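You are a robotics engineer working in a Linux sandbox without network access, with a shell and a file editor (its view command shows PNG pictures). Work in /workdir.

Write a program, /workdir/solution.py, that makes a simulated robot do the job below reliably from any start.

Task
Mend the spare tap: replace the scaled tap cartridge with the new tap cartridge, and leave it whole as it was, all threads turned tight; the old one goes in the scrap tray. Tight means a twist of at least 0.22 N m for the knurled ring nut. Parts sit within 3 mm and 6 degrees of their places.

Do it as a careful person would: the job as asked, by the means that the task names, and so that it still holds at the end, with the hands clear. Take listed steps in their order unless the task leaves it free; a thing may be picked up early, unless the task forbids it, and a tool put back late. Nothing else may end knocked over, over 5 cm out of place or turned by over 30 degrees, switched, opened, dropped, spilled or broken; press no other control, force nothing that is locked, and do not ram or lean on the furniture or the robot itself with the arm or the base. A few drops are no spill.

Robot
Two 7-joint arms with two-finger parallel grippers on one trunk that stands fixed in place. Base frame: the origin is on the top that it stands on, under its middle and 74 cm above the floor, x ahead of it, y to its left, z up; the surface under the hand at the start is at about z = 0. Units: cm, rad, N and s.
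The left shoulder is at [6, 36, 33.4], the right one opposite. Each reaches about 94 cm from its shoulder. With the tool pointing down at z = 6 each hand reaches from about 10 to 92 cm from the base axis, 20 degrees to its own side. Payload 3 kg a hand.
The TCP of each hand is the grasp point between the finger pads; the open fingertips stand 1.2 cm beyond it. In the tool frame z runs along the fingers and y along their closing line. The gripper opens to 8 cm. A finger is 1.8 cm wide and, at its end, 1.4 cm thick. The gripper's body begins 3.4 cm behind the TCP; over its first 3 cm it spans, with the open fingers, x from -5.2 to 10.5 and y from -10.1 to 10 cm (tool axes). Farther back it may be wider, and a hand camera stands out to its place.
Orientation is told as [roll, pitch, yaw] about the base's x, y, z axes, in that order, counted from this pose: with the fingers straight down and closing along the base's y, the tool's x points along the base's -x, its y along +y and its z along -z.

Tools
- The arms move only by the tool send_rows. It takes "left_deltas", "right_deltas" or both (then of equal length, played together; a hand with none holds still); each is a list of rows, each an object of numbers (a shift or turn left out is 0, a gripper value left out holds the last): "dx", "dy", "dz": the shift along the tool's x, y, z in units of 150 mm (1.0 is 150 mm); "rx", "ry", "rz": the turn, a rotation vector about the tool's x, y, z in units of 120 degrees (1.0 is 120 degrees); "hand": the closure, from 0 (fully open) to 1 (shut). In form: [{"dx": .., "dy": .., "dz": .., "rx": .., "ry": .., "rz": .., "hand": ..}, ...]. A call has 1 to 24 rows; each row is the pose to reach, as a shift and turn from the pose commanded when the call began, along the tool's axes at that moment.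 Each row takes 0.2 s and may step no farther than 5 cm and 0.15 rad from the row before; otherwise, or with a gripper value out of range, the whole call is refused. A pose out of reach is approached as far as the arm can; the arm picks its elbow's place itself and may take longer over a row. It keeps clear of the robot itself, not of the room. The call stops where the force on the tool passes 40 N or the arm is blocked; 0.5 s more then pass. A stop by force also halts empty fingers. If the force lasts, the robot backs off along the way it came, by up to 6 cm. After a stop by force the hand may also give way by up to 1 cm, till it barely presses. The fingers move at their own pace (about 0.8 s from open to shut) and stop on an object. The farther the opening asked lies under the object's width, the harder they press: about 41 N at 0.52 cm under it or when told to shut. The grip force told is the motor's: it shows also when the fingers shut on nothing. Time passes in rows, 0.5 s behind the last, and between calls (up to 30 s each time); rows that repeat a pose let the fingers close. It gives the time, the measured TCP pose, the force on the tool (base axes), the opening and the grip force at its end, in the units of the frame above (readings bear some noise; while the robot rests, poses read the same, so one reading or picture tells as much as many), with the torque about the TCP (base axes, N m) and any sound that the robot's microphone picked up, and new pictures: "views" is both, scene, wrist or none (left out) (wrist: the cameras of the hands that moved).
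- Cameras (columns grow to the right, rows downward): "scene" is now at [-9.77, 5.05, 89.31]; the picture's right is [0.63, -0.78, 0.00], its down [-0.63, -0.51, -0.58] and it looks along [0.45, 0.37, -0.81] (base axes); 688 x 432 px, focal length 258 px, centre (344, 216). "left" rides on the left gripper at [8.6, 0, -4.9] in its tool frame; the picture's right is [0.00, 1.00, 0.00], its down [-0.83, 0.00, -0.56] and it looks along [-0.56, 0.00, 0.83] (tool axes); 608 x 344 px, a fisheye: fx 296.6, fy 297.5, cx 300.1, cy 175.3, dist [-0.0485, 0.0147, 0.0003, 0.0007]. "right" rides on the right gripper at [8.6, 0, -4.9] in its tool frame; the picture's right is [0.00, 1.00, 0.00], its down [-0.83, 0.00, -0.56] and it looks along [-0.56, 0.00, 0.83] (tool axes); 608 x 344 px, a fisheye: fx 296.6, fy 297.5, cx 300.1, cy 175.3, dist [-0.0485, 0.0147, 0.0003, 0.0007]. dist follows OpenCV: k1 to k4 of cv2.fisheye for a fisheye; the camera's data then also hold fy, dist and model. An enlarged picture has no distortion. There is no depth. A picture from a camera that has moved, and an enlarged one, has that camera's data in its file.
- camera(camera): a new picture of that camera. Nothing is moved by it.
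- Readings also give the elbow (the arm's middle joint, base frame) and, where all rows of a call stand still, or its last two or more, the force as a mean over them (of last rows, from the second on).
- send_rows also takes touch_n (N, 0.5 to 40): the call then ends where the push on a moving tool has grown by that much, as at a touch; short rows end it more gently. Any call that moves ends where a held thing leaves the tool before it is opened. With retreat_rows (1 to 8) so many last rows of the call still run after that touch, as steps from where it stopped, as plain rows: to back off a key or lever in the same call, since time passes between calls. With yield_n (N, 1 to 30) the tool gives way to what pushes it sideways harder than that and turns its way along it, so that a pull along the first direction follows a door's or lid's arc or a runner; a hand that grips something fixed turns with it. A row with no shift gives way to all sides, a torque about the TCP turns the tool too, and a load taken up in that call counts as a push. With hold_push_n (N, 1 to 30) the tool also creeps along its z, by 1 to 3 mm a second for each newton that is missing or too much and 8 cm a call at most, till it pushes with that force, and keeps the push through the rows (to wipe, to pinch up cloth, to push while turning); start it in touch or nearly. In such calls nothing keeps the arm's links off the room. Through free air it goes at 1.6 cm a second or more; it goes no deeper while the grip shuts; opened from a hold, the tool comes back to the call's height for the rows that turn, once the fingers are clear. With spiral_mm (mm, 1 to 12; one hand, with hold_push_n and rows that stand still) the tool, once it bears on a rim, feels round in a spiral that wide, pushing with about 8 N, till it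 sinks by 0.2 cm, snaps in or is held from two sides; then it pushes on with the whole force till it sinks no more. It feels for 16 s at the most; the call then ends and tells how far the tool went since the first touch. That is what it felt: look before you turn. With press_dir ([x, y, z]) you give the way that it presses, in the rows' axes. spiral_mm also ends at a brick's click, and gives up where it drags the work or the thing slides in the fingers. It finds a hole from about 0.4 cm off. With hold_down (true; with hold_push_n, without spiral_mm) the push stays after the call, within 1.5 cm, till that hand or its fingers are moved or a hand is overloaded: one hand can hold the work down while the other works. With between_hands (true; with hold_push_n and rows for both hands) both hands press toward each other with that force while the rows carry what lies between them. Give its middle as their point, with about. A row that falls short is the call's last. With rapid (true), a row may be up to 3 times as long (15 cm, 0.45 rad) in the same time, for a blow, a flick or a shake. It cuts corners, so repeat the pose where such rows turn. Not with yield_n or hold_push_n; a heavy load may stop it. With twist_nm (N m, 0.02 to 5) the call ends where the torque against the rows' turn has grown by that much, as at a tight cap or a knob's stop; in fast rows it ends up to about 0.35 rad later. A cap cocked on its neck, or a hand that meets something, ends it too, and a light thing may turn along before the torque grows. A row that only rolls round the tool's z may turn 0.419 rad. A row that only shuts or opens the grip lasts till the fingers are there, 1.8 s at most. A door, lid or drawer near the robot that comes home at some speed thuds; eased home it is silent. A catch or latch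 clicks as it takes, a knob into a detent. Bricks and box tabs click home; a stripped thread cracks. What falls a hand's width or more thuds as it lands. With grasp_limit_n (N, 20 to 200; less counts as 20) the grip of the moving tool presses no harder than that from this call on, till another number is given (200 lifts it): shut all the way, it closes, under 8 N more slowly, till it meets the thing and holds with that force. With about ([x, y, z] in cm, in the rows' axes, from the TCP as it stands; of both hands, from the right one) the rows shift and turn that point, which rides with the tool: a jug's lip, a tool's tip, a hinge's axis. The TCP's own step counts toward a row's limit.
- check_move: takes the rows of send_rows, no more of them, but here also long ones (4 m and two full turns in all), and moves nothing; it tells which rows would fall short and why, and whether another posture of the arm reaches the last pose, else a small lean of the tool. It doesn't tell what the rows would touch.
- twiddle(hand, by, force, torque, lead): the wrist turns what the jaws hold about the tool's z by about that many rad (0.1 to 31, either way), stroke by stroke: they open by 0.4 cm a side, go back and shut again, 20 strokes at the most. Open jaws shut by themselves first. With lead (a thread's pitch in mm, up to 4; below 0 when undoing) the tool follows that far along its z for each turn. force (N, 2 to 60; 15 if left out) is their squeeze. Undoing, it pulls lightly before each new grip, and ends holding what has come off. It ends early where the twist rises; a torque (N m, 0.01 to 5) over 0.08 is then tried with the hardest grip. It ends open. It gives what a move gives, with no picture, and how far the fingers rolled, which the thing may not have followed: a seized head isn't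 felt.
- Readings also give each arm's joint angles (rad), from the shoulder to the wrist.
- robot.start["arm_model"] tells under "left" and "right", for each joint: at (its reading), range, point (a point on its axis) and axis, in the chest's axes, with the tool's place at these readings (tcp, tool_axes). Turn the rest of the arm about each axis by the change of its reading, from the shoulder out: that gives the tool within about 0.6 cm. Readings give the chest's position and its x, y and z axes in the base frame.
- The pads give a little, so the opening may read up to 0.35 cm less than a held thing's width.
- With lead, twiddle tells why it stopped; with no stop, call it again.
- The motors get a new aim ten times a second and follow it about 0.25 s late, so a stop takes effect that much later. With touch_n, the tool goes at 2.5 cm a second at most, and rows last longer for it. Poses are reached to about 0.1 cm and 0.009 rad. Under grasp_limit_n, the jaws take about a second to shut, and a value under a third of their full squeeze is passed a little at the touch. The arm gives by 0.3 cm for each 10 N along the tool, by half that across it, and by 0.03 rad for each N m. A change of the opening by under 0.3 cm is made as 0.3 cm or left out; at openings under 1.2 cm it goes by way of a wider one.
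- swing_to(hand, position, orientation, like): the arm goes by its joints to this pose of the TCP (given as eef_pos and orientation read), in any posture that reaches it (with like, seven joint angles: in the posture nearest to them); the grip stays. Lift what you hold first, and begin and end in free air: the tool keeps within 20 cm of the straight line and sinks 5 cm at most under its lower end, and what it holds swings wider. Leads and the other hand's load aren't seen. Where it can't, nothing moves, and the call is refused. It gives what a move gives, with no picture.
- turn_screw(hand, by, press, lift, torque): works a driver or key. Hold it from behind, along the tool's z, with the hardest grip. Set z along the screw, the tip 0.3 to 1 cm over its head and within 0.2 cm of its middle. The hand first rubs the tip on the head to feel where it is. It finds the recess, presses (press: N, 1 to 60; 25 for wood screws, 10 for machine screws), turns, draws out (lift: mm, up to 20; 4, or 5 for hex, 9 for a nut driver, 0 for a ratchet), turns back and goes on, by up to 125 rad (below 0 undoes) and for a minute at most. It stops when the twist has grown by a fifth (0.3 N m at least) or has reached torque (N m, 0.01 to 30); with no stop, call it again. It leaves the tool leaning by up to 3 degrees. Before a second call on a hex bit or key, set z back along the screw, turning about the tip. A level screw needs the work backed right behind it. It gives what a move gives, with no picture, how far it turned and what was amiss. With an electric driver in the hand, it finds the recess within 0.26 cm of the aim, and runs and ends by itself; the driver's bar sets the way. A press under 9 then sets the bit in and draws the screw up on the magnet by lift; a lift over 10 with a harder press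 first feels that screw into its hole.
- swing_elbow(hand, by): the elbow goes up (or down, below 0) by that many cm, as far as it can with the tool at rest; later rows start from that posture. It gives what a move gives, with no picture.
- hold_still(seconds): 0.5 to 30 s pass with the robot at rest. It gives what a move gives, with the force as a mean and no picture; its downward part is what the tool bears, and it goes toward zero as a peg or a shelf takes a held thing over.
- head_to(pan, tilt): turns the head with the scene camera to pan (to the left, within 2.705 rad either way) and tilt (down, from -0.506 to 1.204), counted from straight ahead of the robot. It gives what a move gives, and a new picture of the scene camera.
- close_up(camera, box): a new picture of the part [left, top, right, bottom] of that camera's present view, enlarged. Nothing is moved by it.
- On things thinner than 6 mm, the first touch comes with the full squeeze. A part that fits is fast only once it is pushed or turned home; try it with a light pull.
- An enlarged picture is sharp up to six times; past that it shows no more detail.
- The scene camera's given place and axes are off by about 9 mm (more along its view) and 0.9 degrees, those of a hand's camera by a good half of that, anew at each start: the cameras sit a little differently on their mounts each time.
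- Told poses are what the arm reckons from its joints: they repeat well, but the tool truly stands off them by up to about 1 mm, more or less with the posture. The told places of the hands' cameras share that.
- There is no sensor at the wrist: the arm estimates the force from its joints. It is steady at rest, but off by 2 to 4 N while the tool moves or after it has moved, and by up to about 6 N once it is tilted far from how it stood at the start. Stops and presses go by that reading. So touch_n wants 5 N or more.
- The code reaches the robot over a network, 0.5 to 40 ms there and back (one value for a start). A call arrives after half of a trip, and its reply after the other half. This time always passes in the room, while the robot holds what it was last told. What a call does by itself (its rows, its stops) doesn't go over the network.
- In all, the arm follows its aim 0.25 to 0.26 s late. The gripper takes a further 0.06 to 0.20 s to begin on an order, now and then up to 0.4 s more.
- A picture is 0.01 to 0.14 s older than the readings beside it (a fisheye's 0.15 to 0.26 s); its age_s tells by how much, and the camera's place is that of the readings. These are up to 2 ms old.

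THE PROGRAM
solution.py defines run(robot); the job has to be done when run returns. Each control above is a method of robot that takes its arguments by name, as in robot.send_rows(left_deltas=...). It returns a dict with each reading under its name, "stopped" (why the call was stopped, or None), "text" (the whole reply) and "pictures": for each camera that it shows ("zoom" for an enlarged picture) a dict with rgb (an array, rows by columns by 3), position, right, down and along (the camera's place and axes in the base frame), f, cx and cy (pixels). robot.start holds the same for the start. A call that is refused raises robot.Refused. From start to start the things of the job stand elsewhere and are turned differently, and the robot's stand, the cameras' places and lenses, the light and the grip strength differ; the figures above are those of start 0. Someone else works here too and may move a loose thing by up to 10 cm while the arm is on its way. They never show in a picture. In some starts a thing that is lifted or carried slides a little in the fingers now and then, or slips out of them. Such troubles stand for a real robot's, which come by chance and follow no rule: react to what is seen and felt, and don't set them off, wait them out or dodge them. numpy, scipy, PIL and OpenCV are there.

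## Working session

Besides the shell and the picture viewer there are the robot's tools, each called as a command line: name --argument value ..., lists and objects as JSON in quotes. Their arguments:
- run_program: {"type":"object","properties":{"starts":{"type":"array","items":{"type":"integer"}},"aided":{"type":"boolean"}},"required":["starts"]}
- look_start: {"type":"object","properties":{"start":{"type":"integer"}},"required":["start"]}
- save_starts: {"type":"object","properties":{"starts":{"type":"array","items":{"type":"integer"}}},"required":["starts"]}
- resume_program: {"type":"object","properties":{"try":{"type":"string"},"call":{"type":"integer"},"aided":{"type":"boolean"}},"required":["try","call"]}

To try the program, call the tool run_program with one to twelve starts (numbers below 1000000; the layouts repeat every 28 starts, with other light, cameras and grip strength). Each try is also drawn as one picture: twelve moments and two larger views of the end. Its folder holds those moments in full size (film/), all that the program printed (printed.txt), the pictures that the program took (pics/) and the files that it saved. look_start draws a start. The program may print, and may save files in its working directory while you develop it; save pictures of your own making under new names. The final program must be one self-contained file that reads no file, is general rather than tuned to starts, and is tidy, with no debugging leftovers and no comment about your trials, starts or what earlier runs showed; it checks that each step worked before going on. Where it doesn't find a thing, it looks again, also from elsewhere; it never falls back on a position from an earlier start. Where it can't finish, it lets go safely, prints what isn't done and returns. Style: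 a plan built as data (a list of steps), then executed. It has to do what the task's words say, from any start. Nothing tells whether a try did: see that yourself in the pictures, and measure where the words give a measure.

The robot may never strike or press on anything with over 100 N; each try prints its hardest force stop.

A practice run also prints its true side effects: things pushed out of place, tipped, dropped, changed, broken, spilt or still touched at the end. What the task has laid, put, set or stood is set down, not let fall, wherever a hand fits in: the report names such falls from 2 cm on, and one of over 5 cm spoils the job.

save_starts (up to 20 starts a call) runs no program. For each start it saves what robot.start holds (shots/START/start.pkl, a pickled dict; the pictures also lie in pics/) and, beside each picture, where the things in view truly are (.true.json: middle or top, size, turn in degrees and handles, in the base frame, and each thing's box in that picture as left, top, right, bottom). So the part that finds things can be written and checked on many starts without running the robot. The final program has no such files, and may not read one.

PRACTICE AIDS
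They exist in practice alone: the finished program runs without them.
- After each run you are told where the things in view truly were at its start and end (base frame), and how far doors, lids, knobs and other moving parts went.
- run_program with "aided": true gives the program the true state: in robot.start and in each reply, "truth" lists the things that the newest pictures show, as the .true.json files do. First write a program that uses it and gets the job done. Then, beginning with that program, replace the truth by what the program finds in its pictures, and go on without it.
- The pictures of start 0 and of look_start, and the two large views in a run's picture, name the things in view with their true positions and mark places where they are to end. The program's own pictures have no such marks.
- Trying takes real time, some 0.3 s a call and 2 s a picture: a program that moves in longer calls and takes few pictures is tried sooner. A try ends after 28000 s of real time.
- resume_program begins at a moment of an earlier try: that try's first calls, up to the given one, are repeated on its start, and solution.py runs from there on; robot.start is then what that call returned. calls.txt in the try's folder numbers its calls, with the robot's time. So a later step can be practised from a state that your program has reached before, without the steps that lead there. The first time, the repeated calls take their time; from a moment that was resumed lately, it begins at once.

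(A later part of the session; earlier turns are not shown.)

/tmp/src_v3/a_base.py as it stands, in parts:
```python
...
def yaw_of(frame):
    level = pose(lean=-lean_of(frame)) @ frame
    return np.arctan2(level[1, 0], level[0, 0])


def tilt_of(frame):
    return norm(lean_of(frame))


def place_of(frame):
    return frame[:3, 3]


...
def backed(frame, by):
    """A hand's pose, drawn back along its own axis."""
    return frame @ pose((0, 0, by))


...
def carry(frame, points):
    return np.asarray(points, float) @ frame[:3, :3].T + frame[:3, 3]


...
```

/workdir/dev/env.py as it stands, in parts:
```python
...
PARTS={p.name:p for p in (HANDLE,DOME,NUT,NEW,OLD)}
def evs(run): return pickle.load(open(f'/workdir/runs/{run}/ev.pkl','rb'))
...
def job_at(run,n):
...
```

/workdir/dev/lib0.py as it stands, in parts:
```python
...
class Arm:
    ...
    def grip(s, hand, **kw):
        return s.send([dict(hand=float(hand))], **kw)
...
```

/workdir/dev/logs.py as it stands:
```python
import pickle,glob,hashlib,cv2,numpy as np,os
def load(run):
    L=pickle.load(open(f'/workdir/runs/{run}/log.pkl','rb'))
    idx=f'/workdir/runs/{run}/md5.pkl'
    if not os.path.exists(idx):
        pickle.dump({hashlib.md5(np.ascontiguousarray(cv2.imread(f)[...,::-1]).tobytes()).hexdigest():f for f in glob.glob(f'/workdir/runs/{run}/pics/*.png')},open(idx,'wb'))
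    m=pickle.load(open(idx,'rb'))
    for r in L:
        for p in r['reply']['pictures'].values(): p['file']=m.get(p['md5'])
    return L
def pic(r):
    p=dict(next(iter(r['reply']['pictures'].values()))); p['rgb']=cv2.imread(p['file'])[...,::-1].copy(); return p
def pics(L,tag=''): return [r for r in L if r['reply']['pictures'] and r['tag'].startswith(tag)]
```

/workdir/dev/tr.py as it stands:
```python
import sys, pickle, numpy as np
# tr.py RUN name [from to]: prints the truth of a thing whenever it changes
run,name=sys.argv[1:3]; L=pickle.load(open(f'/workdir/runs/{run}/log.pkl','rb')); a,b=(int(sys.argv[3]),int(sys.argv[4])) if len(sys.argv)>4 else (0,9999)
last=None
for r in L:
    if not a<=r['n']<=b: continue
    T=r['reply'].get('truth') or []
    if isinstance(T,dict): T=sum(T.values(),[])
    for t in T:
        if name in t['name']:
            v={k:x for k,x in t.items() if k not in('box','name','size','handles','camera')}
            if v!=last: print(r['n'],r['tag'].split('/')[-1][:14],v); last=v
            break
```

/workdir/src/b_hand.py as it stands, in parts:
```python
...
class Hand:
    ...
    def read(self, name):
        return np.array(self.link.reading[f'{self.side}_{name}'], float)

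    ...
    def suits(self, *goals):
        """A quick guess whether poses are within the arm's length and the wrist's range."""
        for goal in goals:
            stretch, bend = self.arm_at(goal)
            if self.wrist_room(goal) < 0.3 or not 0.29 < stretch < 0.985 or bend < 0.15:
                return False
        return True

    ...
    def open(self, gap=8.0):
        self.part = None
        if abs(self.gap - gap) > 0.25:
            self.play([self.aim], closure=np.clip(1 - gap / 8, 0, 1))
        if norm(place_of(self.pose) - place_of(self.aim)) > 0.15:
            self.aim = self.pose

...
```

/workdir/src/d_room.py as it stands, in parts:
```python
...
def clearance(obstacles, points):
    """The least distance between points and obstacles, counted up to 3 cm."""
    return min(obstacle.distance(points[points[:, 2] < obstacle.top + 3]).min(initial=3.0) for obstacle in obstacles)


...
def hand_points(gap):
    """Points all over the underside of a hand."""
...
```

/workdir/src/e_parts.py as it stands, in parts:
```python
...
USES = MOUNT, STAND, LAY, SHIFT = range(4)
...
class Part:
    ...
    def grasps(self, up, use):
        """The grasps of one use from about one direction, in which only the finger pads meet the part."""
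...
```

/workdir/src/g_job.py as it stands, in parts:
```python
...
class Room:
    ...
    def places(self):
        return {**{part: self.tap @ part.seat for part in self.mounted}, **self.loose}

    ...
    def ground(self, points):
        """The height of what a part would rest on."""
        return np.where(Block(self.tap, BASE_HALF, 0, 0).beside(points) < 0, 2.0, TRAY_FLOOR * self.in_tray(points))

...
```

run_program --starts '[27,0,2,3,4,9,10,23,22,1,5,7]' --aided true

```text
start 27: the program ran to its end; ended at 291 s after 339 calls; force stops 0; side effects: none; picture: runs/028_start27/film.png
truly, at the start (base frame, cm): new tap cartridge middle [22.6, 35.4, 4.2], turned 108.0 degrees; tap handle middle [30.5, 28.9, 15.0], turned -90.0 degrees; dome cover middle [30.5, 25.5, 12.3], turned -90.0 degrees; scrap tray top [12.5, 14.2, 0.4], turned 4.0 degrees; pump unit middle [47.5, -9.5, 7.6], turned -90.0 degrees; filter housing middle [34.1, 69.0, 6.9], turned -90.0 degrees; turned pump stand middle [47.5, -9.5, 5.0], turned -90.0 degrees; filter housing middle [25.3, 69.0, 6.9], turned -90.0 degrees; leaflet middle [52.0, 33.0, 13.3], turned -79.0 degrees; soap flask middle [38.5, -11.5, 5.6], turned -90.0 degrees; filter housing middle [16.5, 69.0, 6.9], turned -90.0 degrees
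truly, at the end (base frame, cm): new tap cartridge middle [25.7, 9.3, 1.8], turned 63.0 degrees; tap handle middle [31.8, 13.6, 1.7], turned -150.0 degrees; knurled ring nut middle [22.9, 13.5, 1.2], turned 118.0 degrees; dome cover middle [34.9, 7.5, 1.1], turned -31.0 degrees; scrap tray top [12.5, 14.2, 0.4], turned 4.0 degrees; scrap tray middle [12.5, 14.2, 1.1], turned 4.0 degrees; brush pot middle [23.5, -3.0, 2.4], turned -90.0 degrees; pump head middle [22.0, -13.8, 1.1], turned -90.0 degrees; pump collar middle [30.0, -13.0, 1.0], turned -90.0 degrees; soap flask middle [38.5, -11.5, 5.6], turned -90.0 degrees; pump unit middle [47.5, -9.5, 7.6], turned -90.0 degrees; turned pump stand middle [47.5, -9.5, 5.0], turned -90.0 degrees; leaflet middle [52.0, 33.0, 13.3], turned -79.0 degrees; knob brush middle [-3.0, -19.7, 4.0], turned -94.0 degrees; filter housing middle [34.1, 69.0, 6.9], turned -90.0 degrees; filter housing middle [25.3, 69.0, 6.9], turned -90.0 degrees
INJECT tilt new cartridge 206 [26.25  7.39 15.07] 1.4
put the new cartridge in: the new cartridge left the fingers
put the new cartridge in: the right hand finds no way
put the new cartridge in: the right hand finds no way
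put the new cartridge in: the right hand finds no way
put the new cartridge in: the right hand finds no way
put the new cartridge in: the right hand finds no way
Stopped: it went wrong too often. Not done: put the new cartridge in; screw the ring nut on tight; press the dome cover on; put the handle on; take the hands away
real 533

start 0: the program ran to its end; ended at 579 s after 436 calls; force stops 0; side effects: none; picture: runs/028_start0/film.png
truly, at the start (base frame, cm): new tap cartridge middle [24.6, 32.5, 4.2], turned -102.0 degrees; tap handle middle [35.5, 28.9, 15.0], turned -90.0 degrees; dome cover middle [35.5, 25.5, 12.3], turned -90.0 degrees; scrap tray top [22.8, 11.2, 0.4], turned 11.0 degrees; filter housing middle [39.1, 69.0, 6.9], turned -90.0 degrees; filter housing middle [30.3, 69.0, 6.9], turned -90.0 degrees; pump unit middle [52.5, -9.5, 7.6], turned -90.0 degrees; filter housing middle [21.5, 69.0, 6.9], turned -90.0 degrees; leaflet middle [57.6, 20.7, 13.3], turned -103.0 degrees; turned pump stand middle [52.5, -9.5, 5.0], turned -90.0 degrees; soap flask middle [43.5, -11.5, 5.6], turned -90.0 degrees
truly, at the end (base frame, cm): new tap cartridge middle [35.4, 25.5, 10.8], turned -91.0 degrees; tap handle middle [39.7, 13.4, 1.7], turned 97.0 degrees; knurled ring nut middle [35.5, 25.5, 11.5], turned 155.0 degrees; dome cover middle [35.5, 25.5, 12.3], turned -78.0 degrees; scaled tap cartridge middle [22.6, 11.1, 4.6], turned -89.0 degrees; scrap tray top [22.8, 11.2, 0.4], turned 11.0 degrees; pump unit middle [52.5, -9.5, 7.6], turned -90.0 degrees; rail bow middle [52.4, -31.0, 7.5], turned -90.0 degrees; soap flask middle [43.5, -11.5, 5.6], turned -90.0 degrees; turned pump stand middle [52.5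, -9.5, 5.0], turned -90.0 degrees; filter housing middle [30.3, 69.0, 6.9], turned -90.0 degrees; filter housing middle [21.5, 69.0, 6.9], turned -90.0 degrees; filter housing middle [39.1, 69.0, 6.9], turned -90.0 degrees; leaflet middle [67.9, -29.5, 13.3], turned -90.0 degrees; pump collar middle [35.0, -13.0, 1.0], turned -90.0 degrees
INJECT drop dome cover 323 [11.44 18.03 18.64] 0.0
press the dome cover on: the dome cover left the fingers
INJECT tilt handle 402 [35.32 11.94 10.73] 0.7
put the handle on: the handle left the fingers
put the handle on: no hand can get at the handle
put the handle on: no hand can get at the handle
put the handle on: no hand can get at the handle
put the handle on: no hand can get at the handle
put the handle on: no hand can get at the handle
Stopped: it went wrong too often. Not done: put the handle on; take the hands away
real 769

start 2: the program ran to its end; ended at 122 s after 93 calls; force stops 0; side effects: none; picture: runs/028_start2/film.png
truly, at the start (base frame, cm): new tap cartridge middle [24.4, 41.7, 4.2], turned -99.0 degrees; tap handle middle [35.5, 28.9, 15.0], turned -90.0 degrees; dome cover middle [35.5, 25.5, 12.3], turned -90.0 degrees; scrap tray top [20.5, 28.4, 0.4], turned -90.0 degrees; filter housing middle [39.1, 69.0, 6.9], turned -90.0 degrees; filter housing middle [30.3, 69.0, 6.9], turned -90.0 degrees; filter housing middle [21.5, 69.0, 6.9], turned -90.0 degrees; pump unit middle [52.5, -9.5, 7.6], turned -90.0 degrees; leaflet middle [54.8, 26.3, 13.3], turned -82.0 degrees; turned pump stand middle [52.5, -9.5, 5.0], turned -90.0 degrees; soap flask middle [43.5, -11.5, 5.6], turned -90.0 degrees
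truly, at the end (base frame, cm): new tap cartridge middle [24.4, 41.7, 4.2], turned -99.0 degrees; tap handle middle [23.3, 14.8, 1.7], turned 0.0 degrees; dome cover middle [35.5, 25.5, 12.3], turned -90.0 degrees; scaled tap cartridge middle [35.3, 25.5, 10.8], turned -90.0 degrees; scrap tray top [20.5, 28.4, 0.4], turned -90.0 degrees; pump unit middle [52.5, -9.5, 7.6], turned -90.0 degrees; rail bow middle [52.4, -31.0, 7.5], turned -90.0 degrees; soap flask middle [43.5, -11.5, 5.6], turned -90.0 degrees; turned pump stand middle [52.5, -9.5, 5.0], turned -90.0 degrees; filter housing middle [30.3, 69.0, 6.9], turned -90.0 degrees; leaflet middle [67.9, -29.5, 13.3], turned -90.0 degrees; filter housing middle [21.5, 69.0, 6.9], turned -90.0 degrees; filter housing middle [39.1, 69.0, 6.9], turned -90.0 degrees; pump collar middle [35.0, -13.0, 1.0], turned -90.0 degrees
take the dome cover off: no hand can get at the dome cover
take the dome cover off: no hand can get at the dome cover
take the dome cover off: no hand can get at the dome cover
take the dome cover off: no hand can get at the dome cover
take the dome cover off: no hand can get at the dome cover
take the dome cover off: no hand can get at the dome cover
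Stopped: it went wrong too often. Not done: take the dome cover off; unscrew the ring nut; put the scaled cartridge in the scrap tray; put the new cartridge in; screw the ring nut on tight; press the dome cover on; put the handle on; take the hands away
real 189

start 3: the program ran to its end; ended at 536 s after 418 calls; force stops 0; side effects: none; picture: runs/028_start3/film.png
truly, at the start (base frame, cm): new tap cartridge middle [41.3, 35.1, 4.2], turned 161.0 degrees; tap handle middle [35.5, 28.9, 15.0], turned -90.0 degrees; dome cover middle [35.5, 25.5, 12.3], turned -90.0 degrees; scrap tray top [18.7, 13.1, 0.4], turned 30.0 degrees; pump unit middle [52.5, -9.5, 7.6], turned -90.0 degrees; turned pump stand middle [52.5, -9.5, 5.0], turned -90.0 degrees; soap flask middle [43.5, -11.5, 5.6], turned -90.0 degrees; leaflet middle [60.4, 34.9, 13.3], turned -89.0 degrees; rail bow middle [52.4, -31.0, 7.5], turned -90.0 degrees; filter housing middle [39.1, 69.0, 6.9], turned -90.0 degrees; leaflet middle [67.9, -29.5, 13.3], turned -90.0 degrees; filter housing middle [30.3, 69.0, 6.9], turned -90.0 degrees; pump collar middle [35.0, -13.0, 1.0], turned -90.0 degrees; brush pot middle [28.5, -3.0, 2.4], turned -90.0 degrees
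truly, at the end (base frame, cm): new tap cartridge middle [35.3, 25.5, 10.8], turned -90.0 degrees; tap handle middle [35.4, 28.9, 15.0], turned -90.0 degrees; dome cover middle [35.5, 25.5, 12.3], turned -43.0 degrees; scaled tap cartridge middle [18.6, 12.9, 4.6], turned -90.0 degrees; scrap tray top [18.7, 13.1, 0.4], turned 30.0 degrees; pump unit middle [52.5, -9.5, 7.6], turned -90.0 degrees; rail bow middle [52.4, -31.0, 7.5], turned -90.0 degrees; soap flask middle [43.5, -11.5, 5.6], turned -90.0 degrees; turned pump stand middle [52.5, -9.5, 5.0], turned -90.0 degrees; filter housing middle [30.3, 69.0, 6.9], turned -90.0 degrees; filter housing middle [21.5, 69.0, 6.9], turned -90.0 degrees; leaflet middle [67.9, -29.5, 13.3], turned -90.0 degrees; filter housing middle [39.1, 69.0, 6.9], turned -90.0 degrees; pump collar middle [35.0, -13.0, 1.0], turned -90.0 degrees
INJECT drop dome cover 89 [41.59  7.4  19.15] 0.0
take the dome cover off: the dome cover left the fingers
INJECT tilt dome cover 339 [41.68  7.61 10.56] 0.9
press the dome cover on: the dome cover left the fingers
The tap is mended.
real 683

start 4: the program ran to its end; ended at 604 s after 397 calls; force stops 0; side effects: none; picture: runs/028_start4/film.png
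truly, at the start (base frame, cm): new tap cartridge middle [22.2, 26.4, 4.2], turned 131.0 degrees; tap handle middle [35.5, 28.9, 15.0], turned -90.0 degrees; dome cover middle [35.5, 25.5, 12.3], turned -90.0 degrees; scrap tray top [32.0, 11.0, 0.4], turned 2.0 degrees; pump unit middle [52.5, -9.5, 7.6], turned -90.0 degrees; filter housing middle [39.1, 69.0, 6.9], turned -90.0 degrees; filter housing middle [30.3, 69.0, 6.9], turned -90.0 degrees; turned pump stand middle [52.5, -9.5, 5.0], turned -90.0 degrees; soap flask middle [43.5, -11.5, 5.6], turned -90.0 degrees; filter housing middle [21.5, 69.0, 6.9], turned -90.0 degrees; leaflet middle [56.0, 26.9, 13.3], turned -82.0 degrees; scrap tray middle [32.0, 11.0, 1.1], turned 2.0 degrees; brush pot middle [28.5, -3.0, 2.4], turned -90.0 degrees
truly, at the end (base frame, cm): new tap cartridge middle [22.2, 26.4, 4.2], turned 131.0 degrees; tap handle middle [16.0, 16.5, 1.7], turned -58.0 degrees; knurled ring nut middle [35.5, 25.5, 11.5], turned -90.0 degrees; dome cover middle [18.5, 3.8, 1.1], turned -129.0 degrees; scaled tap cartridge middle [35.3, 25.5, 10.8], turned -90.0 degrees; scrap tray top [32.0, 11.0, 0.4], turned 2.0 degrees; pump unit middle [52.5, -9.5, 7.6], turned -90.0 degrees; rail bow middle [52.4, -31.0, 7.5], turned -90.0 degrees; soap flask middle [43.5, -11.5, 5.6], turned -90.0 degrees; turned pump stand middle [52.5, -9.5, 5.0], turned -90.0 degrees; filter housing middle [30.3, 69.0, 6.9], turned -90.0 degrees; filter housing middle [21.5, 69.0, 6.9], turned -90.0 degrees; leaflet middle [67.9, -29.5, 13.3], turned -90.0 degrees; filter housing middle [39.1, 69.0, 6.9], turned -90.0 degrees; pump collar middle [35.0, -13.0, 1.0], turned -90.0 degrees
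INJECT tilt dome cover 95 [17.61  6.04 10.64] 1.1
take the dome cover off: the dome cover left the fingers
take the dome cover off: the dome cover did not come to rest
take the dome cover off: the dome cover did not come to rest
take the dome cover off: the dome cover did not come to rest
take the dome cover off: the dome cover did not come to rest
take the dome cover off: the dome cover did not come to rest
Stopped: it went wrong too often. Not done: take the dome cover off; unscrew the ring nut; put the scaled cartridge in the scrap tray; put the new cartridge in; screw the ring nut on tight; press the dome cover on; put the handle on; take the hands away
real 904

start 9: the program ran to its end; ended at 231 s after 197 calls; force stops 0; side effects: none; picture: runs/028_start9/film.png
truly, at the start (base frame, cm): new tap cartridge middle [29.7, 37.4, 4.2], turned 118.0 degrees; tap handle middle [35.5, 28.9, 15.0], turned -90.0 degrees; dome cover middle [35.5, 25.5, 12.3], turned -90.0 degrees; scrap tray top [20.9, 19.0, 0.4], turned -8.0 degrees; leaflet middle [53.7, 22.5, 13.3], turned -87.0 degrees; pump unit middle [52.5, -9.5, 7.6], turned -90.0 degrees; turned pump stand middle [52.5, -9.5, 5.0], turned -90.0 degrees; soap flask middle [43.5, -11.5, 5.6], turned -90.0 degrees; filter housing middle [39.1, 69.0, 6.9], turned -90.0 degrees; filter housing middle [30.3, 69.0, 6.9], turned -90.0 degrees
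truly, at the end (base frame, cm): new tap cartridge middle [29.7, 37.4, 4.2], turned 118.0 degrees; tap handle middle [35.9, 6.2, 1.6], turned 114.0 degrees; dome cover middle [35.5, 25.5, 12.3], turned -90.0 degrees; scaled tap cartridge middle [35.3, 25.5, 10.8], turned -90.0 degrees; scrap tray top [20.9, 19.0, 0.4], turned -8.0 degrees; pump unit middle [52.5, -9.5, 7.6], turned -90.0 degrees; rail bow middle [52.4, -31.0, 7.5], turned -90.0 degrees; soap flask middle [43.5, -11.5, 5.6], turned -90.0 degrees; turned pump stand middle [52.5, -9.5, 5.0], turned -90.0 degrees; filter housing middle [30.3, 69.0, 6.9], turned -90.0 degrees; filter housing middle [21.5, 69.0, 6.9], turned -90.0 degrees; leaflet middle [67.9, -29.5, 13.3], turned -90.0 degrees; filter housing middle [39.1, 69.0, 6.9], turned -90.0 degrees; pump collar middle [35.0, -13.0, 1.0], turned -90.0 degrees
INJECT drop handle 66 [34.03 11.74 19.18] 0.0
take the handle off: the handle left the fingers
take the handle off: no hand can get at the handle
take the handle off: no hand can get at the handle
take the handle off: no hand can get at the handle
take the handle off: no hand can get at the handle
take the handle off: no hand can get at the handle
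Stopped: it went wrong too often. Not done: take the handle off; take the dome cover off; unscrew the ring nut; put the scaled cartridge in the scrap tray; put the new cartridge in; screw the ring nut on tight; press the dome cover on; put the handle on; take the hands away
real 369

start 10: the program ran to its end; ended at 569 s after 405 calls; force stops 0; side effects: none; picture: runs/028_start10/film.png
truly, at the start (base frame, cm): new tap cartridge middle [23.1, 22.0, 4.2], turned 77.0 degrees; tap handle middle [35.5, 28.9, 15.0], turned -90.0 degrees; dome cover middle [35.5, 25.5, 12.3], turned -90.0 degrees; scrap tray top [36.3, 10.6, 0.4], turned 30.0 degrees; leaflet middle [60.9, 34.5, 13.3], turned -105.0 degrees; filter housing middle [39.1, 69.0, 6.9], turned -90.0 degrees; pump unit middle [52.5, -9.5, 7.6], turned -90.0 degrees; filter housing middle [30.3, 69.0, 6.9], turned -90.0 degrees; turned pump stand middle [52.5, -9.5, 5.0], turned -90.0 degrees; soap flask middle [43.5, -11.5, 5.6], turned -90.0 degrees; filter housing middle [21.5, 69.0, 6.9], turned -90.0 degrees; rail bow middle [52.4, -31.0, 7.5], turned -90.0 degrees; leaflet middle [67.9, -29.5, 13.3], turned -90.0 degrees
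truly, at the end (base frame, cm): new tap cartridge middle [35.4, 25.5, 10.8], turned -90.0 degrees; tap handle middle [35.6, 28.8, 15.0], turned -90.0 degrees; dome cover middle [35.5, 25.5, 12.3], turned 20.0 degrees; scaled tap cartridge middle [36.5, 10.2, 4.6], turned -30.0 degrees; scrap tray top [36.3, 10.6, 0.4], turned 30.0 degrees; pump unit middle [52.5, -9.5, 7.6], turned -90.0 degrees; rail bow middle [52.4, -31.0, 7.5], turned -90.0 degrees; soap flask middle [43.5, -11.5, 5.6], turned -90.0 degrees; turned pump stand middle [52.5, -9.5, 5.0], turned -90.0 degrees; filter housing middle [30.3, 69.0, 6.9], turned -90.0 degrees; leaflet middle [67.9, -29.5, 13.3], turned -90.0 degrees; filter housing middle [21.5, 69.0, 6.9], turned -90.0 degrees; filter housing middle [39.1, 69.0, 6.9], turned -90.0 degrees; pump collar middle [35.0, -13.0, 1.0], turned -90.0 degrees
INJECT drop scaled cartridge 166 [36.71 10.37 15.55] 0.0
put the scaled cartridge in the scrap tray: the scaled cartridge left the fingers
INJECT drop new cartridge 238 [27.19 23.11 20.25] 0.0
put the new cartridge in: the new cartridge left the fingers
The tap is mended.
real 784

start 23: the program ran to its end; ended at 431 s after 330 calls; force stops 0; side effects: none; picture: runs/028_start23/film.png
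truly, at the start (base frame, cm): new tap cartridge middle [28.1, 46.2, 4.2], turned -149.0 degrees; tap handle middle [30.5, 33.9, 15.0], turned -90.0 degrees; dome cover middle [30.5, 30.5, 12.3], turned -90.0 degrees; scrap tray top [22.9, 16.1, 0.4], turned 6.0 degrees; pump unit middle [47.5, -4.5, 7.6], turned -90.0 degrees; turned pump stand middle [47.5, -4.5, 5.0], turned -90.0 degrees; leaflet middle [58.8, 29.9, 13.3], turned -98.0 degrees; soap flask middle [38.5, -6.5, 5.6], turned -90.0 degrees; filter housing middle [34.1, 74.0, 6.9], turned -90.0 degrees; rail bow middle [47.4, -26.0, 7.5], turned -90.0 degrees; leaflet middle [62.9, -24.5, 13.3], turned -90.0 degrees; filter housing middle [25.3, 74.0, 6.9], turned -90.0 degrees; pump collar middle [30.0, -8.0, 1.0], turned -90.0 degrees
truly, at the end (base frame, cm): 
unscrew the ring nut: the ring nut left the fingers
unscrew the ring nut: the ring nut left the fingers
unscrew the ring nut: the ring nut left the fingers
put the new cartridge in: no hand can get at the new cartridge
put the new cartridge in: no hand can get at the new cartridge
put the new cartridge in: no hand can get at the new cartridge
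put the new cartridge in: no hand can get at the new cartridge
put the new cartridge in: no hand can get at the new cartridge
put the new cartridge in: no hand can get at the new cartridge
Stopped: it went wrong too often. Not done: put the new cartridge in; screw the ring nut on tight; press the dome cover on; put the handle on; take the hands away
real 530

start 22: the program ran to its end; ended at 659 s after 422 calls; force stops 0; side effects: tap worn was dropped, not set down; picture: runs/028_start22/film.png
truly, at the start (base frame, cm): new tap cartridge middle [26.0, 41.9, 4.2], turned 21.0 degrees; tap handle middle [30.5, 33.9, 15.0], turned -90.0 degrees; dome cover middle [30.5, 30.5, 12.3], turned -90.0 degrees; scrap tray top [31.8, 13.7, 0.4], turned -14.0 degrees; pump unit middle [47.5, -4.5, 7.6], turned -90.0 degrees; turned pump stand middle [47.5, -4.5, 5.0], turned -90.0 degrees; leaflet middle [54.8, 22.2, 13.3], turned -91.0 degrees; leaflet middle [62.9, -24.5, 13.3], turned -90.0 degrees; rail bow middle [47.4, -26.0, 7.5], turned -90.0 degrees; soap flask middle [38.5, -6.5, 5.6], turned -90.0 degrees; filter housing middle [34.1, 74.0, 6.9], turned -90.0 degrees; filter housing middle [25.3, 74.0, 6.9], turned -90.0 degrees
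truly, at the end (base frame, cm): new tap cartridge middle [26.0, 41.9, 4.2], turned 21.0 degrees; tap handle middle [19.7, 24.7, 1.7], turned -86.0 degrees; knurled ring nut middle [20.2, 13.8, 1.2], turned 85.0 degrees; dome cover middle [12.4, 17.0, 1.1], turned -90.0 degrees; scaled tap cartridge middle [34.1, 2.2, 1.7], turned -111.0 degrees; scrap tray top [31.8, 13.7, 0.4], turned -14.0 degrees; pump unit middle [47.5, -4.5, 7.6], turned -90.0 degrees; rail bow middle [47.4, -26.0, 7.5], turned -90.0 degrees; turned pump stand middle [47.5, -4.5, 5.0], turned -90.0 degrees; leaflet middle [62.9, -24.5, 13.3], turned -90.0 degrees; soap flask middle [38.5, -6.5, 5.6], turned -90.0 degrees; filter housing middle [34.1, 74.0, 6.9], turned -90.0 degrees; filter housing middle [25.3, 74.0, 6.9], turned -90.0 degrees; long drilled block middle [47.5, -26.0, 1.7], turned -90.0 degrees; filter housing middle [16.5, 74.0, 6.9], turned -90.0 degrees; caddy base middle [35.6, -24.5, 2.7], turned -90.0 degrees
put the scaled cartridge in the scrap tray: the scaled cartridge left the fingers
INJECT tilt scaled cartridge 206 [33.74  1.96 16.65] 1.3
put the scaled cartridge in the scrap tray: the scaled cartridge left the fingers
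put the scaled cartridge in the scrap tray: the right hand finds no way
put the scaled cartridge in the scrap tray: the fingers missed the scaled cartridge
put the scaled cartridge in the scrap tray: the fingers missed the scaled cartridge
put the scaled cartridge in the scrap tray: the fingers missed the scaled cartridge
Stopped: it went wrong too often. Not done: put the scaled cartridge in the scrap tray; put the new cartridge in; screw the ring nut on tight; press the dome cover on; put the handle on; take the hands away
real 899

start 1: the program ran to its end; ended at 334 s after 251 calls; force stops 0; side effects: none; picture: runs/028_start1/film.png
truly, at the start (base frame, cm): new tap cartridge middle [24.5, 35.3, 4.2], turned -129.0 degrees; tap handle middle [35.5, 28.9, 15.0], turned -90.0 degrees; dome cover middle [35.5, 25.5, 12.3], turned -90.0 degrees; scrap tray top [23.6, 15.0, 0.4], turned -15.0 degrees; pump unit middle [52.5, -9.5, 7.6], turned -90.0 degrees; leaflet middle [53.8, 30.1, 13.3], turned -103.0 degrees; turned pump stand middle [52.5, -9.5, 5.0], turned -90.0 degrees; filter housing middle [39.1, 69.0, 6.9], turned -90.0 degrees; filter housing middle [30.3, 69.0, 6.9], turned -90.0 degrees; soap flask middle [43.5, -11.5, 5.6], turned -90.0 degrees; filter housing middle [21.5, 69.0, 6.9], turned -90.0 degrees
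truly, at the end (base frame, cm): new tap cartridge middle [23.9, 38.0, 4.2], turned -136.0 degrees; tap handle middle [37.0, 7.5, 1.7], turned -180.0 degrees; knurled ring nut middle [32.2, 35.9, 1.2], turned -120.0 degrees; dome cover middle [15.9, 6.2, 1.1], turned 154.0 degrees; scaled tap cartridge middle [35.3, 25.5, 10.8], turned -90.0 degrees; scrap tray top [23.5, 14.9, 0.4], turned -15.0 degrees; pump unit middle [52.5, -9.5, 7.6], turned -90.0 degrees; rail bow middle [52.4, -31.0, 7.5], turned -90.0 degrees; soap flask middle [43.5, -11.5, 5.6], turned -90.0 degrees; turned pump stand middle [52.5, -9.5, 5.0], turned -90.0 degrees; filter housing middle [30.3, 69.0, 6.9], turned -90.0 degrees; filter housing middle [21.5, 69.0, 6.9], turned -90.0 degrees; leaflet middle [67.9, -29.5, 13.3], turned -90.0 degrees; filter housing middle [39.1, 69.0, 6.9], turned -90.0 degrees; pump collar middle [35.0, -13.0, 1.0], turned -90.0 degrees
INJECT drop dome cover 89 [24.27 14.53 28.07] 0.0
take the dome cover off: the dome cover left the fingers
INJECT drop ring nut 178 [22.63 21.57 28.79] 0.0
unscrew the ring nut: the ring nut left the fingers
unscrew the ring nut: no hand can get at the ring nut
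unscrew the ring nut: no hand can get at the ring nut
unscrew the ring nut: no hand can get at the ring nut
unscrew the ring nut: no hand can get at the ring nut
unscrew the ring nut: no hand can get at the ring nut
Stopped: it went wrong too often. Not done: unscrew the ring nut; put the scaled cartridge in the scrap tray; put the new cartridge in; screw the ring nut on tight; press the dome cover on; put the handle on; take the hands away
real 459

start 5: the program ran to its end; ended at 322 s after 250 calls; force stops 0; side effects: none; picture: runs/028_start5/film.png
truly, at the start (base frame, cm): new tap cartridge middle [32.5, 51.4, 4.2], turned -68.0 degrees; tap handle middle [35.5, 38.9, 15.0], turned -90.0 degrees; dome cover middle [35.5, 35.5, 12.3], turned -90.0 degrees; scrap tray top [18.7, 25.0, 0.4], turned 14.0 degrees; pump unit middle [52.5, 0.5, 7.6], turned -90.0 degrees; turned pump stand middle [52.5, 0.5, 5.0], turned -90.0 degrees; soap flask middle [43.5, -1.5, 5.6], turned -90.0 degrees; rail bow middle [52.4, -21.0, 7.5], turned -90.0 degrees; leaflet middle [67.9, -19.5, 13.3], turned -90.0 degrees; pump collar middle [35.0, -3.0, 1.0], turned -90.0 degrees; long drilled block middle [52.5, -21.0, 1.7], turned -90.0 degrees; leaflet middle [65.5, 32.3, 13.3], turned -92.0 degrees; caddy base middle [40.6, -19.5, 2.7], turned -90.0 degrees; brush pot middle [28.5, 7.0, 2.4], turned -90.0 degrees
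truly, at the end (base frame, cm): new tap cartridge middle [32.5, 51.4, 4.2], turned -68.0 degrees; tap handle middle [38.4, 23.5, 1.7], turned -147.0 degrees; knurled ring nut middle [36.4, 17.4, 1.9], turned -3.0 degrees; dome cover middle [40.7, 17.6, 1.1], turned -28.0 degrees; scaled tap cartridge middle [35.3, 35.5, 10.8], turned -90.0 degrees; scrap tray top [17.0, 24.5, 0.4], turned 5.0 degrees; rail bow middle [52.4, -21.0, 7.5], turned -90.0 degrees; pump unit middle [52.5, 0.5, 7.6], turned -90.0 degrees; soap flask middle [43.5, -1.5, 5.6], turned -90.0 degrees; leaflet middle [67.9, -19.5, 13.3], turned -90.0 degrees; turned pump stand middle [52.5, 0.5, 5.0], turned -90.0 degrees; long drilled block middle [52.5, -21.0, 1.7], turned -90.0 degrees; caddy base middle [40.6, -19.5, 2.7], turned -90.0 degrees; filter housing middle [30.3, 79.0, 6.9], turned -90.0 degrees; pump collar middle [35.0, -3.0, 1.0], turned -90.0 degrees; filter housing middle [21.5, 79.0, 6.9], turned -90.0 degrees
INJECT tilt dome cover 95 [42.99 17.7  10.54] 0.9
take the dome cover off: the dome cover left the fingers
INJECT drop ring nut 185 [33.71 32.39 19.74] 0.0
unscrew the ring nut: the ring nut left the fingers
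unscrew the ring nut: no hand can get at the ring nut
unscrew the ring nut: no hand can get at the ring nut
unscrew the ring nut: no hand can get at the ring nut
unscrew the ring nut: no hand can get at the ring nut
unscrew the ring nut: no hand can get at the ring nut
Stopped: it went wrong too often. Not done: unscrew the ring nut; put the scaled cartridge in the scrap tray; put the new cartridge in; screw the ring nut on tight; press the dome cover on; put the handle on; take the hands away
real 420

start 7: the program ran to its end; ended at 231 s after 158 calls; force stops 0; side effects: none; picture: runs/028_start7/film.png
truly, at the start (base frame, cm): new tap cartridge middle [42.6, 39.9, 4.2], turned -25.0 degrees; tap handle middle [35.5, 28.9, 15.0], turned -90.0 degrees; dome cover middle [35.5, 25.5, 12.3], turned -90.0 degrees; scrap tray top [24.6, 13.8, 0.4], turned -16.0 degrees; pump unit middle [52.5, -9.5, 7.6], turned -90.0 degrees; leaflet middle [56.8, 17.4, 13.3], turned -89.0 degrees; turned pump stand middle [52.5, -9.5, 5.0], turned -90.0 degrees; filter housing middle [39.1, 69.0, 6.9], turned -90.0 degrees; soap flask middle [43.5, -11.5, 5.6], turned -90.0 degrees; filter housing middle [30.3, 69.0, 6.9], turned -90.0 degrees; filter housing middle [21.5, 69.0, 6.9], turned -90.0 degrees; leaflet middle [67.9, -29.5, 13.3], turned -90.0 degrees; rail bow middle [52.4, -31.0, 7.5], turned -90.0 degrees
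truly, at the end (base frame, cm): new tap cartridge middle [42.6, 39.9, 4.2], turned -25.0 degrees; tap handle middle [28.9, 8.0, 1.2], turned 55.0 degrees; dome cover middle [35.6, 25.6, 12.3], turned -90.0 degrees; scaled tap cartridge middle [35.3, 25.5, 10.8], turned -90.0 degrees; scrap tray top [21.2, 14.0, 0.4], turned -16.0 degrees; pump unit middle [52.5, -9.5, 7.6], turned -90.0 degrees; rail bow middle [52.4, -31.0, 7.5], turned -90.0 degrees; soap flask middle [43.5, -11.5, 5.6], turned -90.0 degrees; turned pump stand middle [52.5, -9.5, 5.0], turned -90.0 degrees; filter housing middle [30.3, 69.0, 6.9], turned -90.0 degrees; filter housing middle [21.5, 69.0, 6.9], turned -90.0 degrees; filter housing middle [39.1, 69.0, 6.9], turned -90.0 degrees; leaflet middle [67.9, -29.5, 13.3], turned -90.0 degrees; pump collar middle [35.0, -13.0, 1.0], turned -90.0 degrees; leaflet middle [56.8, 17.4, 13.3], turned -89.0 degrees
INJECT drop handle 65 [36.34 15.31 19.35] 0.0
take the handle off: the handle left the fingers
take the handle off: the right hand was held up: stopped in row 7 (right hand): the force on the tool changed by as much as was asked; the commanded pose now lies on the row's line, as far along as the tool got
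take the handle off: the right hand was held up: stopped in row 7 (right hand): the force on the tool changed by as much as was asked; the commanded pose now lies on the row's line, as far along as the tool got
take the handle off: the right hand was held up: stopped in row 7 (right hand): the force on the tool changed by as much as was asked; the commanded pose now lies on the row's line, as far along as the tool got
take the handle off: the right hand was held up: stopped in row 7 (right hand): the force on the tool changed by as much as was asked; the commanded pose now lies on the row's line, as far along as the tool got
take the handle off: the right hand was held up: stopped in row 7 (right hand): the force on the tool changed by as much as was asked; the commanded pose now lies on the row's line, as far along as the tool got
Stopped: it went wrong too often. Not done: take the handle off; take the dome cover off; unscrew the ring nut; put the scaled cartridge in the scrap tray; put the new cartridge in; screw the ring nut on tight; press the dome cover on; put the handle on; take the hands away
real 325
```

```bash
cd /workdir; cat > dev/why.py <<'E'
exec(open('/workdir/dev/env.py').read())
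import collections
for a in sys.argv[1:]:
    run=a.split(':')[0]; ev=evs(run); L=load(run)
    e=next(e for e in ev if e['name'].startswith('hold') and e['err'] and 'no hand' in e['err']) if ':' not in a else None
    n=e['n'] if e else int(a.split(':')[1]); job=job_at(run,n); room=job.room
    part=PARTS[e['name'].split(':')[-1] if e else a.split(':')[2]]; frame=room.places()[part]
    print(run,n,part.name,place_of(frame),'yaw',round(np.degrees(yaw_of(frame))),'tilt',round(tilt_of(frame),2),{p.name:place_of(f).round(0).tolist() for p,f in room.loose.items() if p is not part})
    obstacles=room.fixtures if part in room.mounted else room.obstacles(part)
    for hand in job.hands:
        for use in USES:
            c=collections.Counter(); best=-9
            for g in job.grasps(hand,part,frame[2,:3],use):
                goal=frame@g.frame; pts=hand_points(g.grip.width+1.6)
                if carry(goal,pts)[:,2].min()<0.2+room.ground(place_of(goal)): c['table']+=1
                elif not hand.suits(goal): c['suits']+=1
                else:
                    d=[min(clearance([o],carry(backed(goal,by),pts)) for by in (0,2,4)) for o in obstacles]; best=max(best,min(d))
                    c['ok' if min(d)>0.2 else f'o{np.argmin(d)}']+=1
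            if c: print('  ',hand.side,use,dict(c),round(best,2))
    if e: print('  checks:',[r['reply']['text'][:150] for r in L[e['n0']:e['n']] if r['name']=='check_move' and 'every row' not in r['reply']['text']][:2], sum(r['name']=='check_move' for r in L[e['n0']:e['n']]))
E
python3 dev/why.py 028_start2 028_start23 028_start0 028_start9 028_start1 028_start5; python3 dev/chart.py /tmp/c.png 028_start2 028_start0 028_start9 028_start23
```

```text
028_start2 75 dome cover [35.51 25.53 11.2 ] yaw 90 tilt 0.0 {'new cartridge': [24.0, 42.0, -0.0], 'handle': [27.0, 15.0, -0.0]}
   right 0 {'o3': 10, 'suits': 2} 0.08
   right 1 {'suits': 340, 'o3': 468, 'ok': 39, 'o1': 32} 1.04
   right 3 {'o3': 28, 'suits': 5} 0.11
   left 0 {'suits': 2, 'o3': 10} 0.08
   left 1 {'suits': 397, 'ok': 46, 'o3': 436} 1.14
   left 3 {'suits': 7, 'o3': 26} 0.11
  checks: [] 0
028_start23 309 new cartridge [28.33 45.69 -0.01] yaw 120 tilt 0.0 {'handle': [36.0, 17.0, -0.0], 'dome cover': [35.0, 11.0, 0.0], 'ring nut': [11.0, 15.0, -0.0], 'scaled cartridge': [23.0, 16.0, 0.0]}
   right 0 {'suits': 3} -9
   right 1 {'o2': 15, 'o3': 19, 'suits': 560, 'o5': 58, 'table': 45, 'o0': 1} 0.12
   left 1 {'suits': 480, 'ok': 6, 'o3': 153, 'o2': 14, 'table': 45} 0.57
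  checks: ['left hand would fall short: row 1, 2, 3, 4 (row 1: joint 4 at its end (1 is at the shoulder); short by 7.5 cm and 0.367 rad; another posture of the ar', 'left hand would fall short: row 1, 2 (row 1: joint 4 at its end (1 is at the shoulder); short by 7.5 cm and 0.367 rad; another posture of the arm reac'] 7
028_start0 423 handle [39.28 16.54  0.  ] yaw -82 tilt 0.0 {'scaled cartridge': [23.0, 11.0, 0.0]}
   right 0 {'suits': 3} -9
   right 1 {'table': 242, 'suits': 91, 'o7': 38, 'o2': 25, 'o8': 2, 'o10': 3, 'o9': 2} 0.06
   right 3 {'table': 11, 'o7': 1} -0.05
   left 1 {'table': 242, 'suits': 111, 'o2': 12, 'o7': 38} -0.03
   left 3 {'table': 11, 'suits': 1} -9
  checks: [] 6
028_start9 150 handle [24.88 14.38  2.17] yaw 125 tilt 1.67 {'new cartridge': [29.0, 38.0, -0.0]}
   right 1 {'suits': 18} -9
   right 2 {'o2': 4, 'table': 13, 'o6': 8, 'ok': 4, 'o5': 20, 'suits': 2} 0.5
   right 3 {'table': 7} -9
   left 1 {'o6': 12, 'suits': 6} -3.81
   left 2 {'suits': 38, 'table': 13} -9
   left 3 {'table': 7} -9
  checks: ['right hand would fall short: row 6, 7 (row 6: the arm would meet the other arm; short by 7.7 cm and 0.0 rad; another posture of the arm reaches the la', 'right hand would fall short: row 6, 7 (row 6: the arm would meet the other arm; short by 7.7 cm and 0.0 rad; another posture of the arm reaches the la'] 30
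028_start1 239 ring nut [32.16 36.    0.  ] yaw 0 tilt 0.0 {'new cartridge': [25.0, 35.0, 0.0], 'handle': [34.0, 8.0, -0.0], 'dome cover': [16.0, 6.0, 0.0]}
   right 0 {'o2': 6, 'o3': 3, 'suits': 3} 0.06
   right 1 {'table': 660, 'o5': 25, 'o2': 170, 'suits': 292, 'o3': 46, 'o8': 5, 'o9': 2} 0.08
   right 2 {'table': 36} -9
   right 3 {'table': 131, 'o2': 1} -1.71
   left 0 {'suits': 12} -9
   left 1 {'table': 660, 'suits': 373, 'o2': 115, 'o3': 51, 'o7': 1} 0.11
   left 2 {'table': 36} -9
   left 3 {'table': 131, 'suits': 1} -9
  checks: [] 22
028_start5 237 ring nut [36.52 18.6   1.92] yaw -93 tilt 1.57 {'new cartridge': [33.0, 52.0, -0.0], 'handle': [36.0, 22.0, -0.0], 'dome cover': [40.0, 18.0, 0.0]}
   right 1 {'table': 123, 'suits': 31, 'o11': 9} 0.02
   right 2 {'o11': 40, 'o10': 11, 'o2': 7, 'table': 291, 'suits': 64} 0.07
   right 3 {'table': 12} -9
   left 1 {'table': 123, 'suits': 19, 'o11': 12, 'o7': 9} 0.08
   left 2 {'suits': 98, 'table': 291, 'o11': 23, 'o7': 1} 0.06
   left 3 {'table': 12} -9
  checks: [] 18
```

View /tmp/c.png

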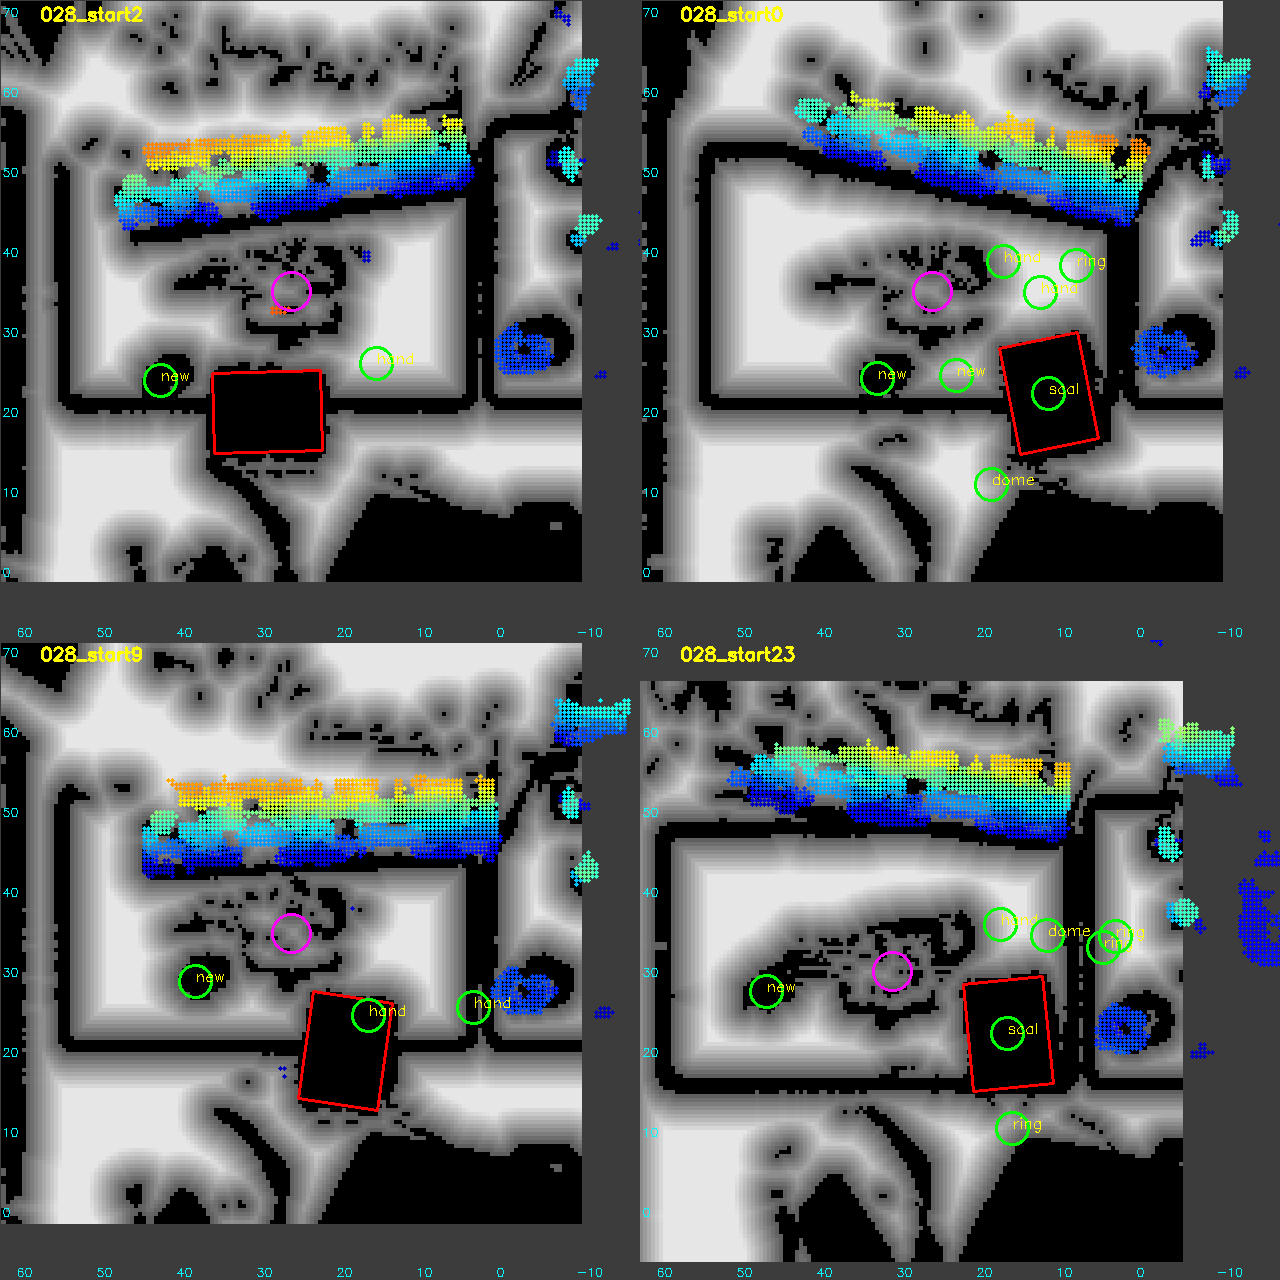

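```bash
cd /workdir; python3 dev/tr.py 028_start23 "ring nut" 110 240 | cut -c1-130; python3 - <<'E'
exec(open('/workdir/dev/env.py').read())
import glob
for d in sorted(glob.glob('/workdir/runs/02[3-8]*')):
    run=d.split('/')[-1]
    try: L=load(run)
    except Exception: continue
    t0=None
    for r,p in zip(L[1:],L):
        st=r['state']
        if not st or 'clock' not in r['reply']: continue
        for s,h in st['hands'].items():
            if h['part'] and not p['state']['hands'][s]['part']: t0=p['reply'].get('clock',r['reply']['clock'])
            if h['part'] and h['gap']<0.4 and p['state']['hands'][s]['gap']>0.4:
                print(run,r['n'],h['part'],r['tag'].split('/')[-1][:12],'held',round(r['reply']['clock']-t0,1),place_of(p['state']['hands'][s]['pose']).round(0),place_of(h['pose']).round(0),h['load'][2,3].round(2),(r['reply'].get('stopped') or '')[:70])
E
```

```text
110 pick:right:rin {'centre': [30.5, 30.5, 11.5], 'yaw': -90.0, 'tilt': 0, 'foot_top_z': [10.4, 12.7]}
116 unscrew:right {'centre': [30.5, 30.5, 11.7], 'yaw': -172.0, 'tilt': 0, 'foot_top_z': [10.5, 12.8]}
121 unscrew:right {'centre': [30.5, 30.5, 11.8], 'yaw': 105.0, 'tilt': 0, 'foot_top_z': [10.6, 12.9]}
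126 unscrew:right {'centre': [30.5, 30.5, 11.9], 'yaw': 23.0, 'tilt': 0, 'foot_top_z': [10.7, 13.0]}
131 unscrew:right {'centre': [30.5, 30.5, 12.0], 'yaw': -62.0, 'tilt': 0, 'foot_top_z': [10.8, 13.2]}
132 regrip_nut:rig {'centre': [30.5, 30.5, 12.0], 'yaw': -63.0, 'tilt': 0, 'foot_top_z': [10.8, 13.1]}
135 regrip_nut:rig {'centre': [30.5, 30.5, 12.0], 'yaw': -64.0, 'tilt': 0, 'foot_top_z': [10.8, 13.2]}
136 unscrew:right {'centre': [30.5, 30.4, 12.7], 'yaw': -64.0, 'tilt': 0, 'foot_top_z': [11.5, 13.9]}
137 lift_off:right {'centre': [30.4, 30.5, 13.5], 'yaw': -64.0, 'tilt': 0, 'foot_top_z': [12.3, 14.7]}
138 lift_off:right {'centre': [30.5, 30.4, 17.0], 'yaw': -64.0, 'tilt': 0, 'foot_top_z': [15.8, 18.2]}
139 sight_load:rig {'centre': [30.5, 30.4, 17.0], 'yaw': -64.0, 'tilt': 0, 'foot_top_z': [15.8, 18.1]}
143 travel:right {'centre': [33.6, 4.0, 1.2], 'yaw': 63.0, 'tilt': 180, 'foot_top_z': [0.0, 2.3]}
176 pick:right:rin {'centre': [33.6, 4.0, 3.2], 'yaw': 63.0, 'tilt': 180, 'foot_top_z': [2.0, 4.3]}
177 sight_load:rig {'centre': [33.6, 4.0, 3.1], 'yaw': 63.0, 'tilt': 180, 'foot_top_z': [2.0, 4.3]}
181 travel:right {'centre': [33.6, 4.0, 1.2], 'yaw': 67.0, 'tilt': 180, 'foot_top_z': [0.0, 2.3]}
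214 pick:right:rin {'centre': [33.5, 4.1, 1.2], 'yaw': 67.0, 'tilt': 180, 'foot_top_z': [0.0, 2.3]}
215 pick:right:rin {'centre': [33.5, 4.1, 3.1], 'yaw': 67.0, 'tilt': 180, 'foot_top_z': [1.9, 4.2]}
216 sight_load:rig {'centre': [33.5, 4.1, 3.1], 'yaw': 67.0, 'tilt': 180, 'foot_top_z': [2.0, 4.3]}
220 travel:right {'centre': [34.9, 2.5, 1.2], 'yaw': -5.0, 'tilt': 180, 'foot_top_z': [0.0, 2.3]}
023_start1 131 ring nut travel:right held 6.1 [35. 26. 18.] [35. 17. 20.] -2.42 stopped in row 6 (right hand): the held thing left the tool; the comma
026_start15 294 new cartridge travel:right held 4.4 [25. 34. 10.] [25. 34. 26.] -7.39 stopped in row 6 (right hand): the held thing left the tool; the comma
026_start19 193 new cartridge travel:right held 5.5 [23. 25. 10.] [29. 25. 29.] -7.58 stopped in row 12 (right hand): the held thing left the tool; the comm
027_start19 223 new cartridge travel:right held 4.1 [25. 19. 10.] [26. 20. 22.] -7.59 stopped in row 5 (right hand): the held thing left the tool; the comma
027_start22 314 new cartridge travel:right held 3.8 [33.  5. 10.] [33.  6. 20.] -7.65 stopped in row 4 (right hand): the held thing left the tool; the comma
027_start23 209 new cartridge travel:left held 6.5 [28. 46.  7.] [32. 45. 21.] -3.75 stopped in row 16 (left hand): the held thing left the tool; the comma
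028_start22 163 scaled cartridge lift_off:rig held 3.3 [31. 30. 15.] [31. 31. 19.] -7.6 stopped in row 5 (right hand): the held thing left the tool; the comma
028_start23 144 ring nut come_free held 9.4 [34.  2. 13.] [34.  2. 13.] -2.33 
028_start23 181 ring nut travel:right held 4.4 [33.  4.  4.] [33.  3.  8.] -2.24 stopped in row 3 (right hand): the held thing left the tool; the comma
028_start23 220 ring nut travel:right held 6.6 [33.  4.  4.] [35.  2. 10.] -2.33 stopped in row 13 (right hand): the held thing left the tool; the comm
```

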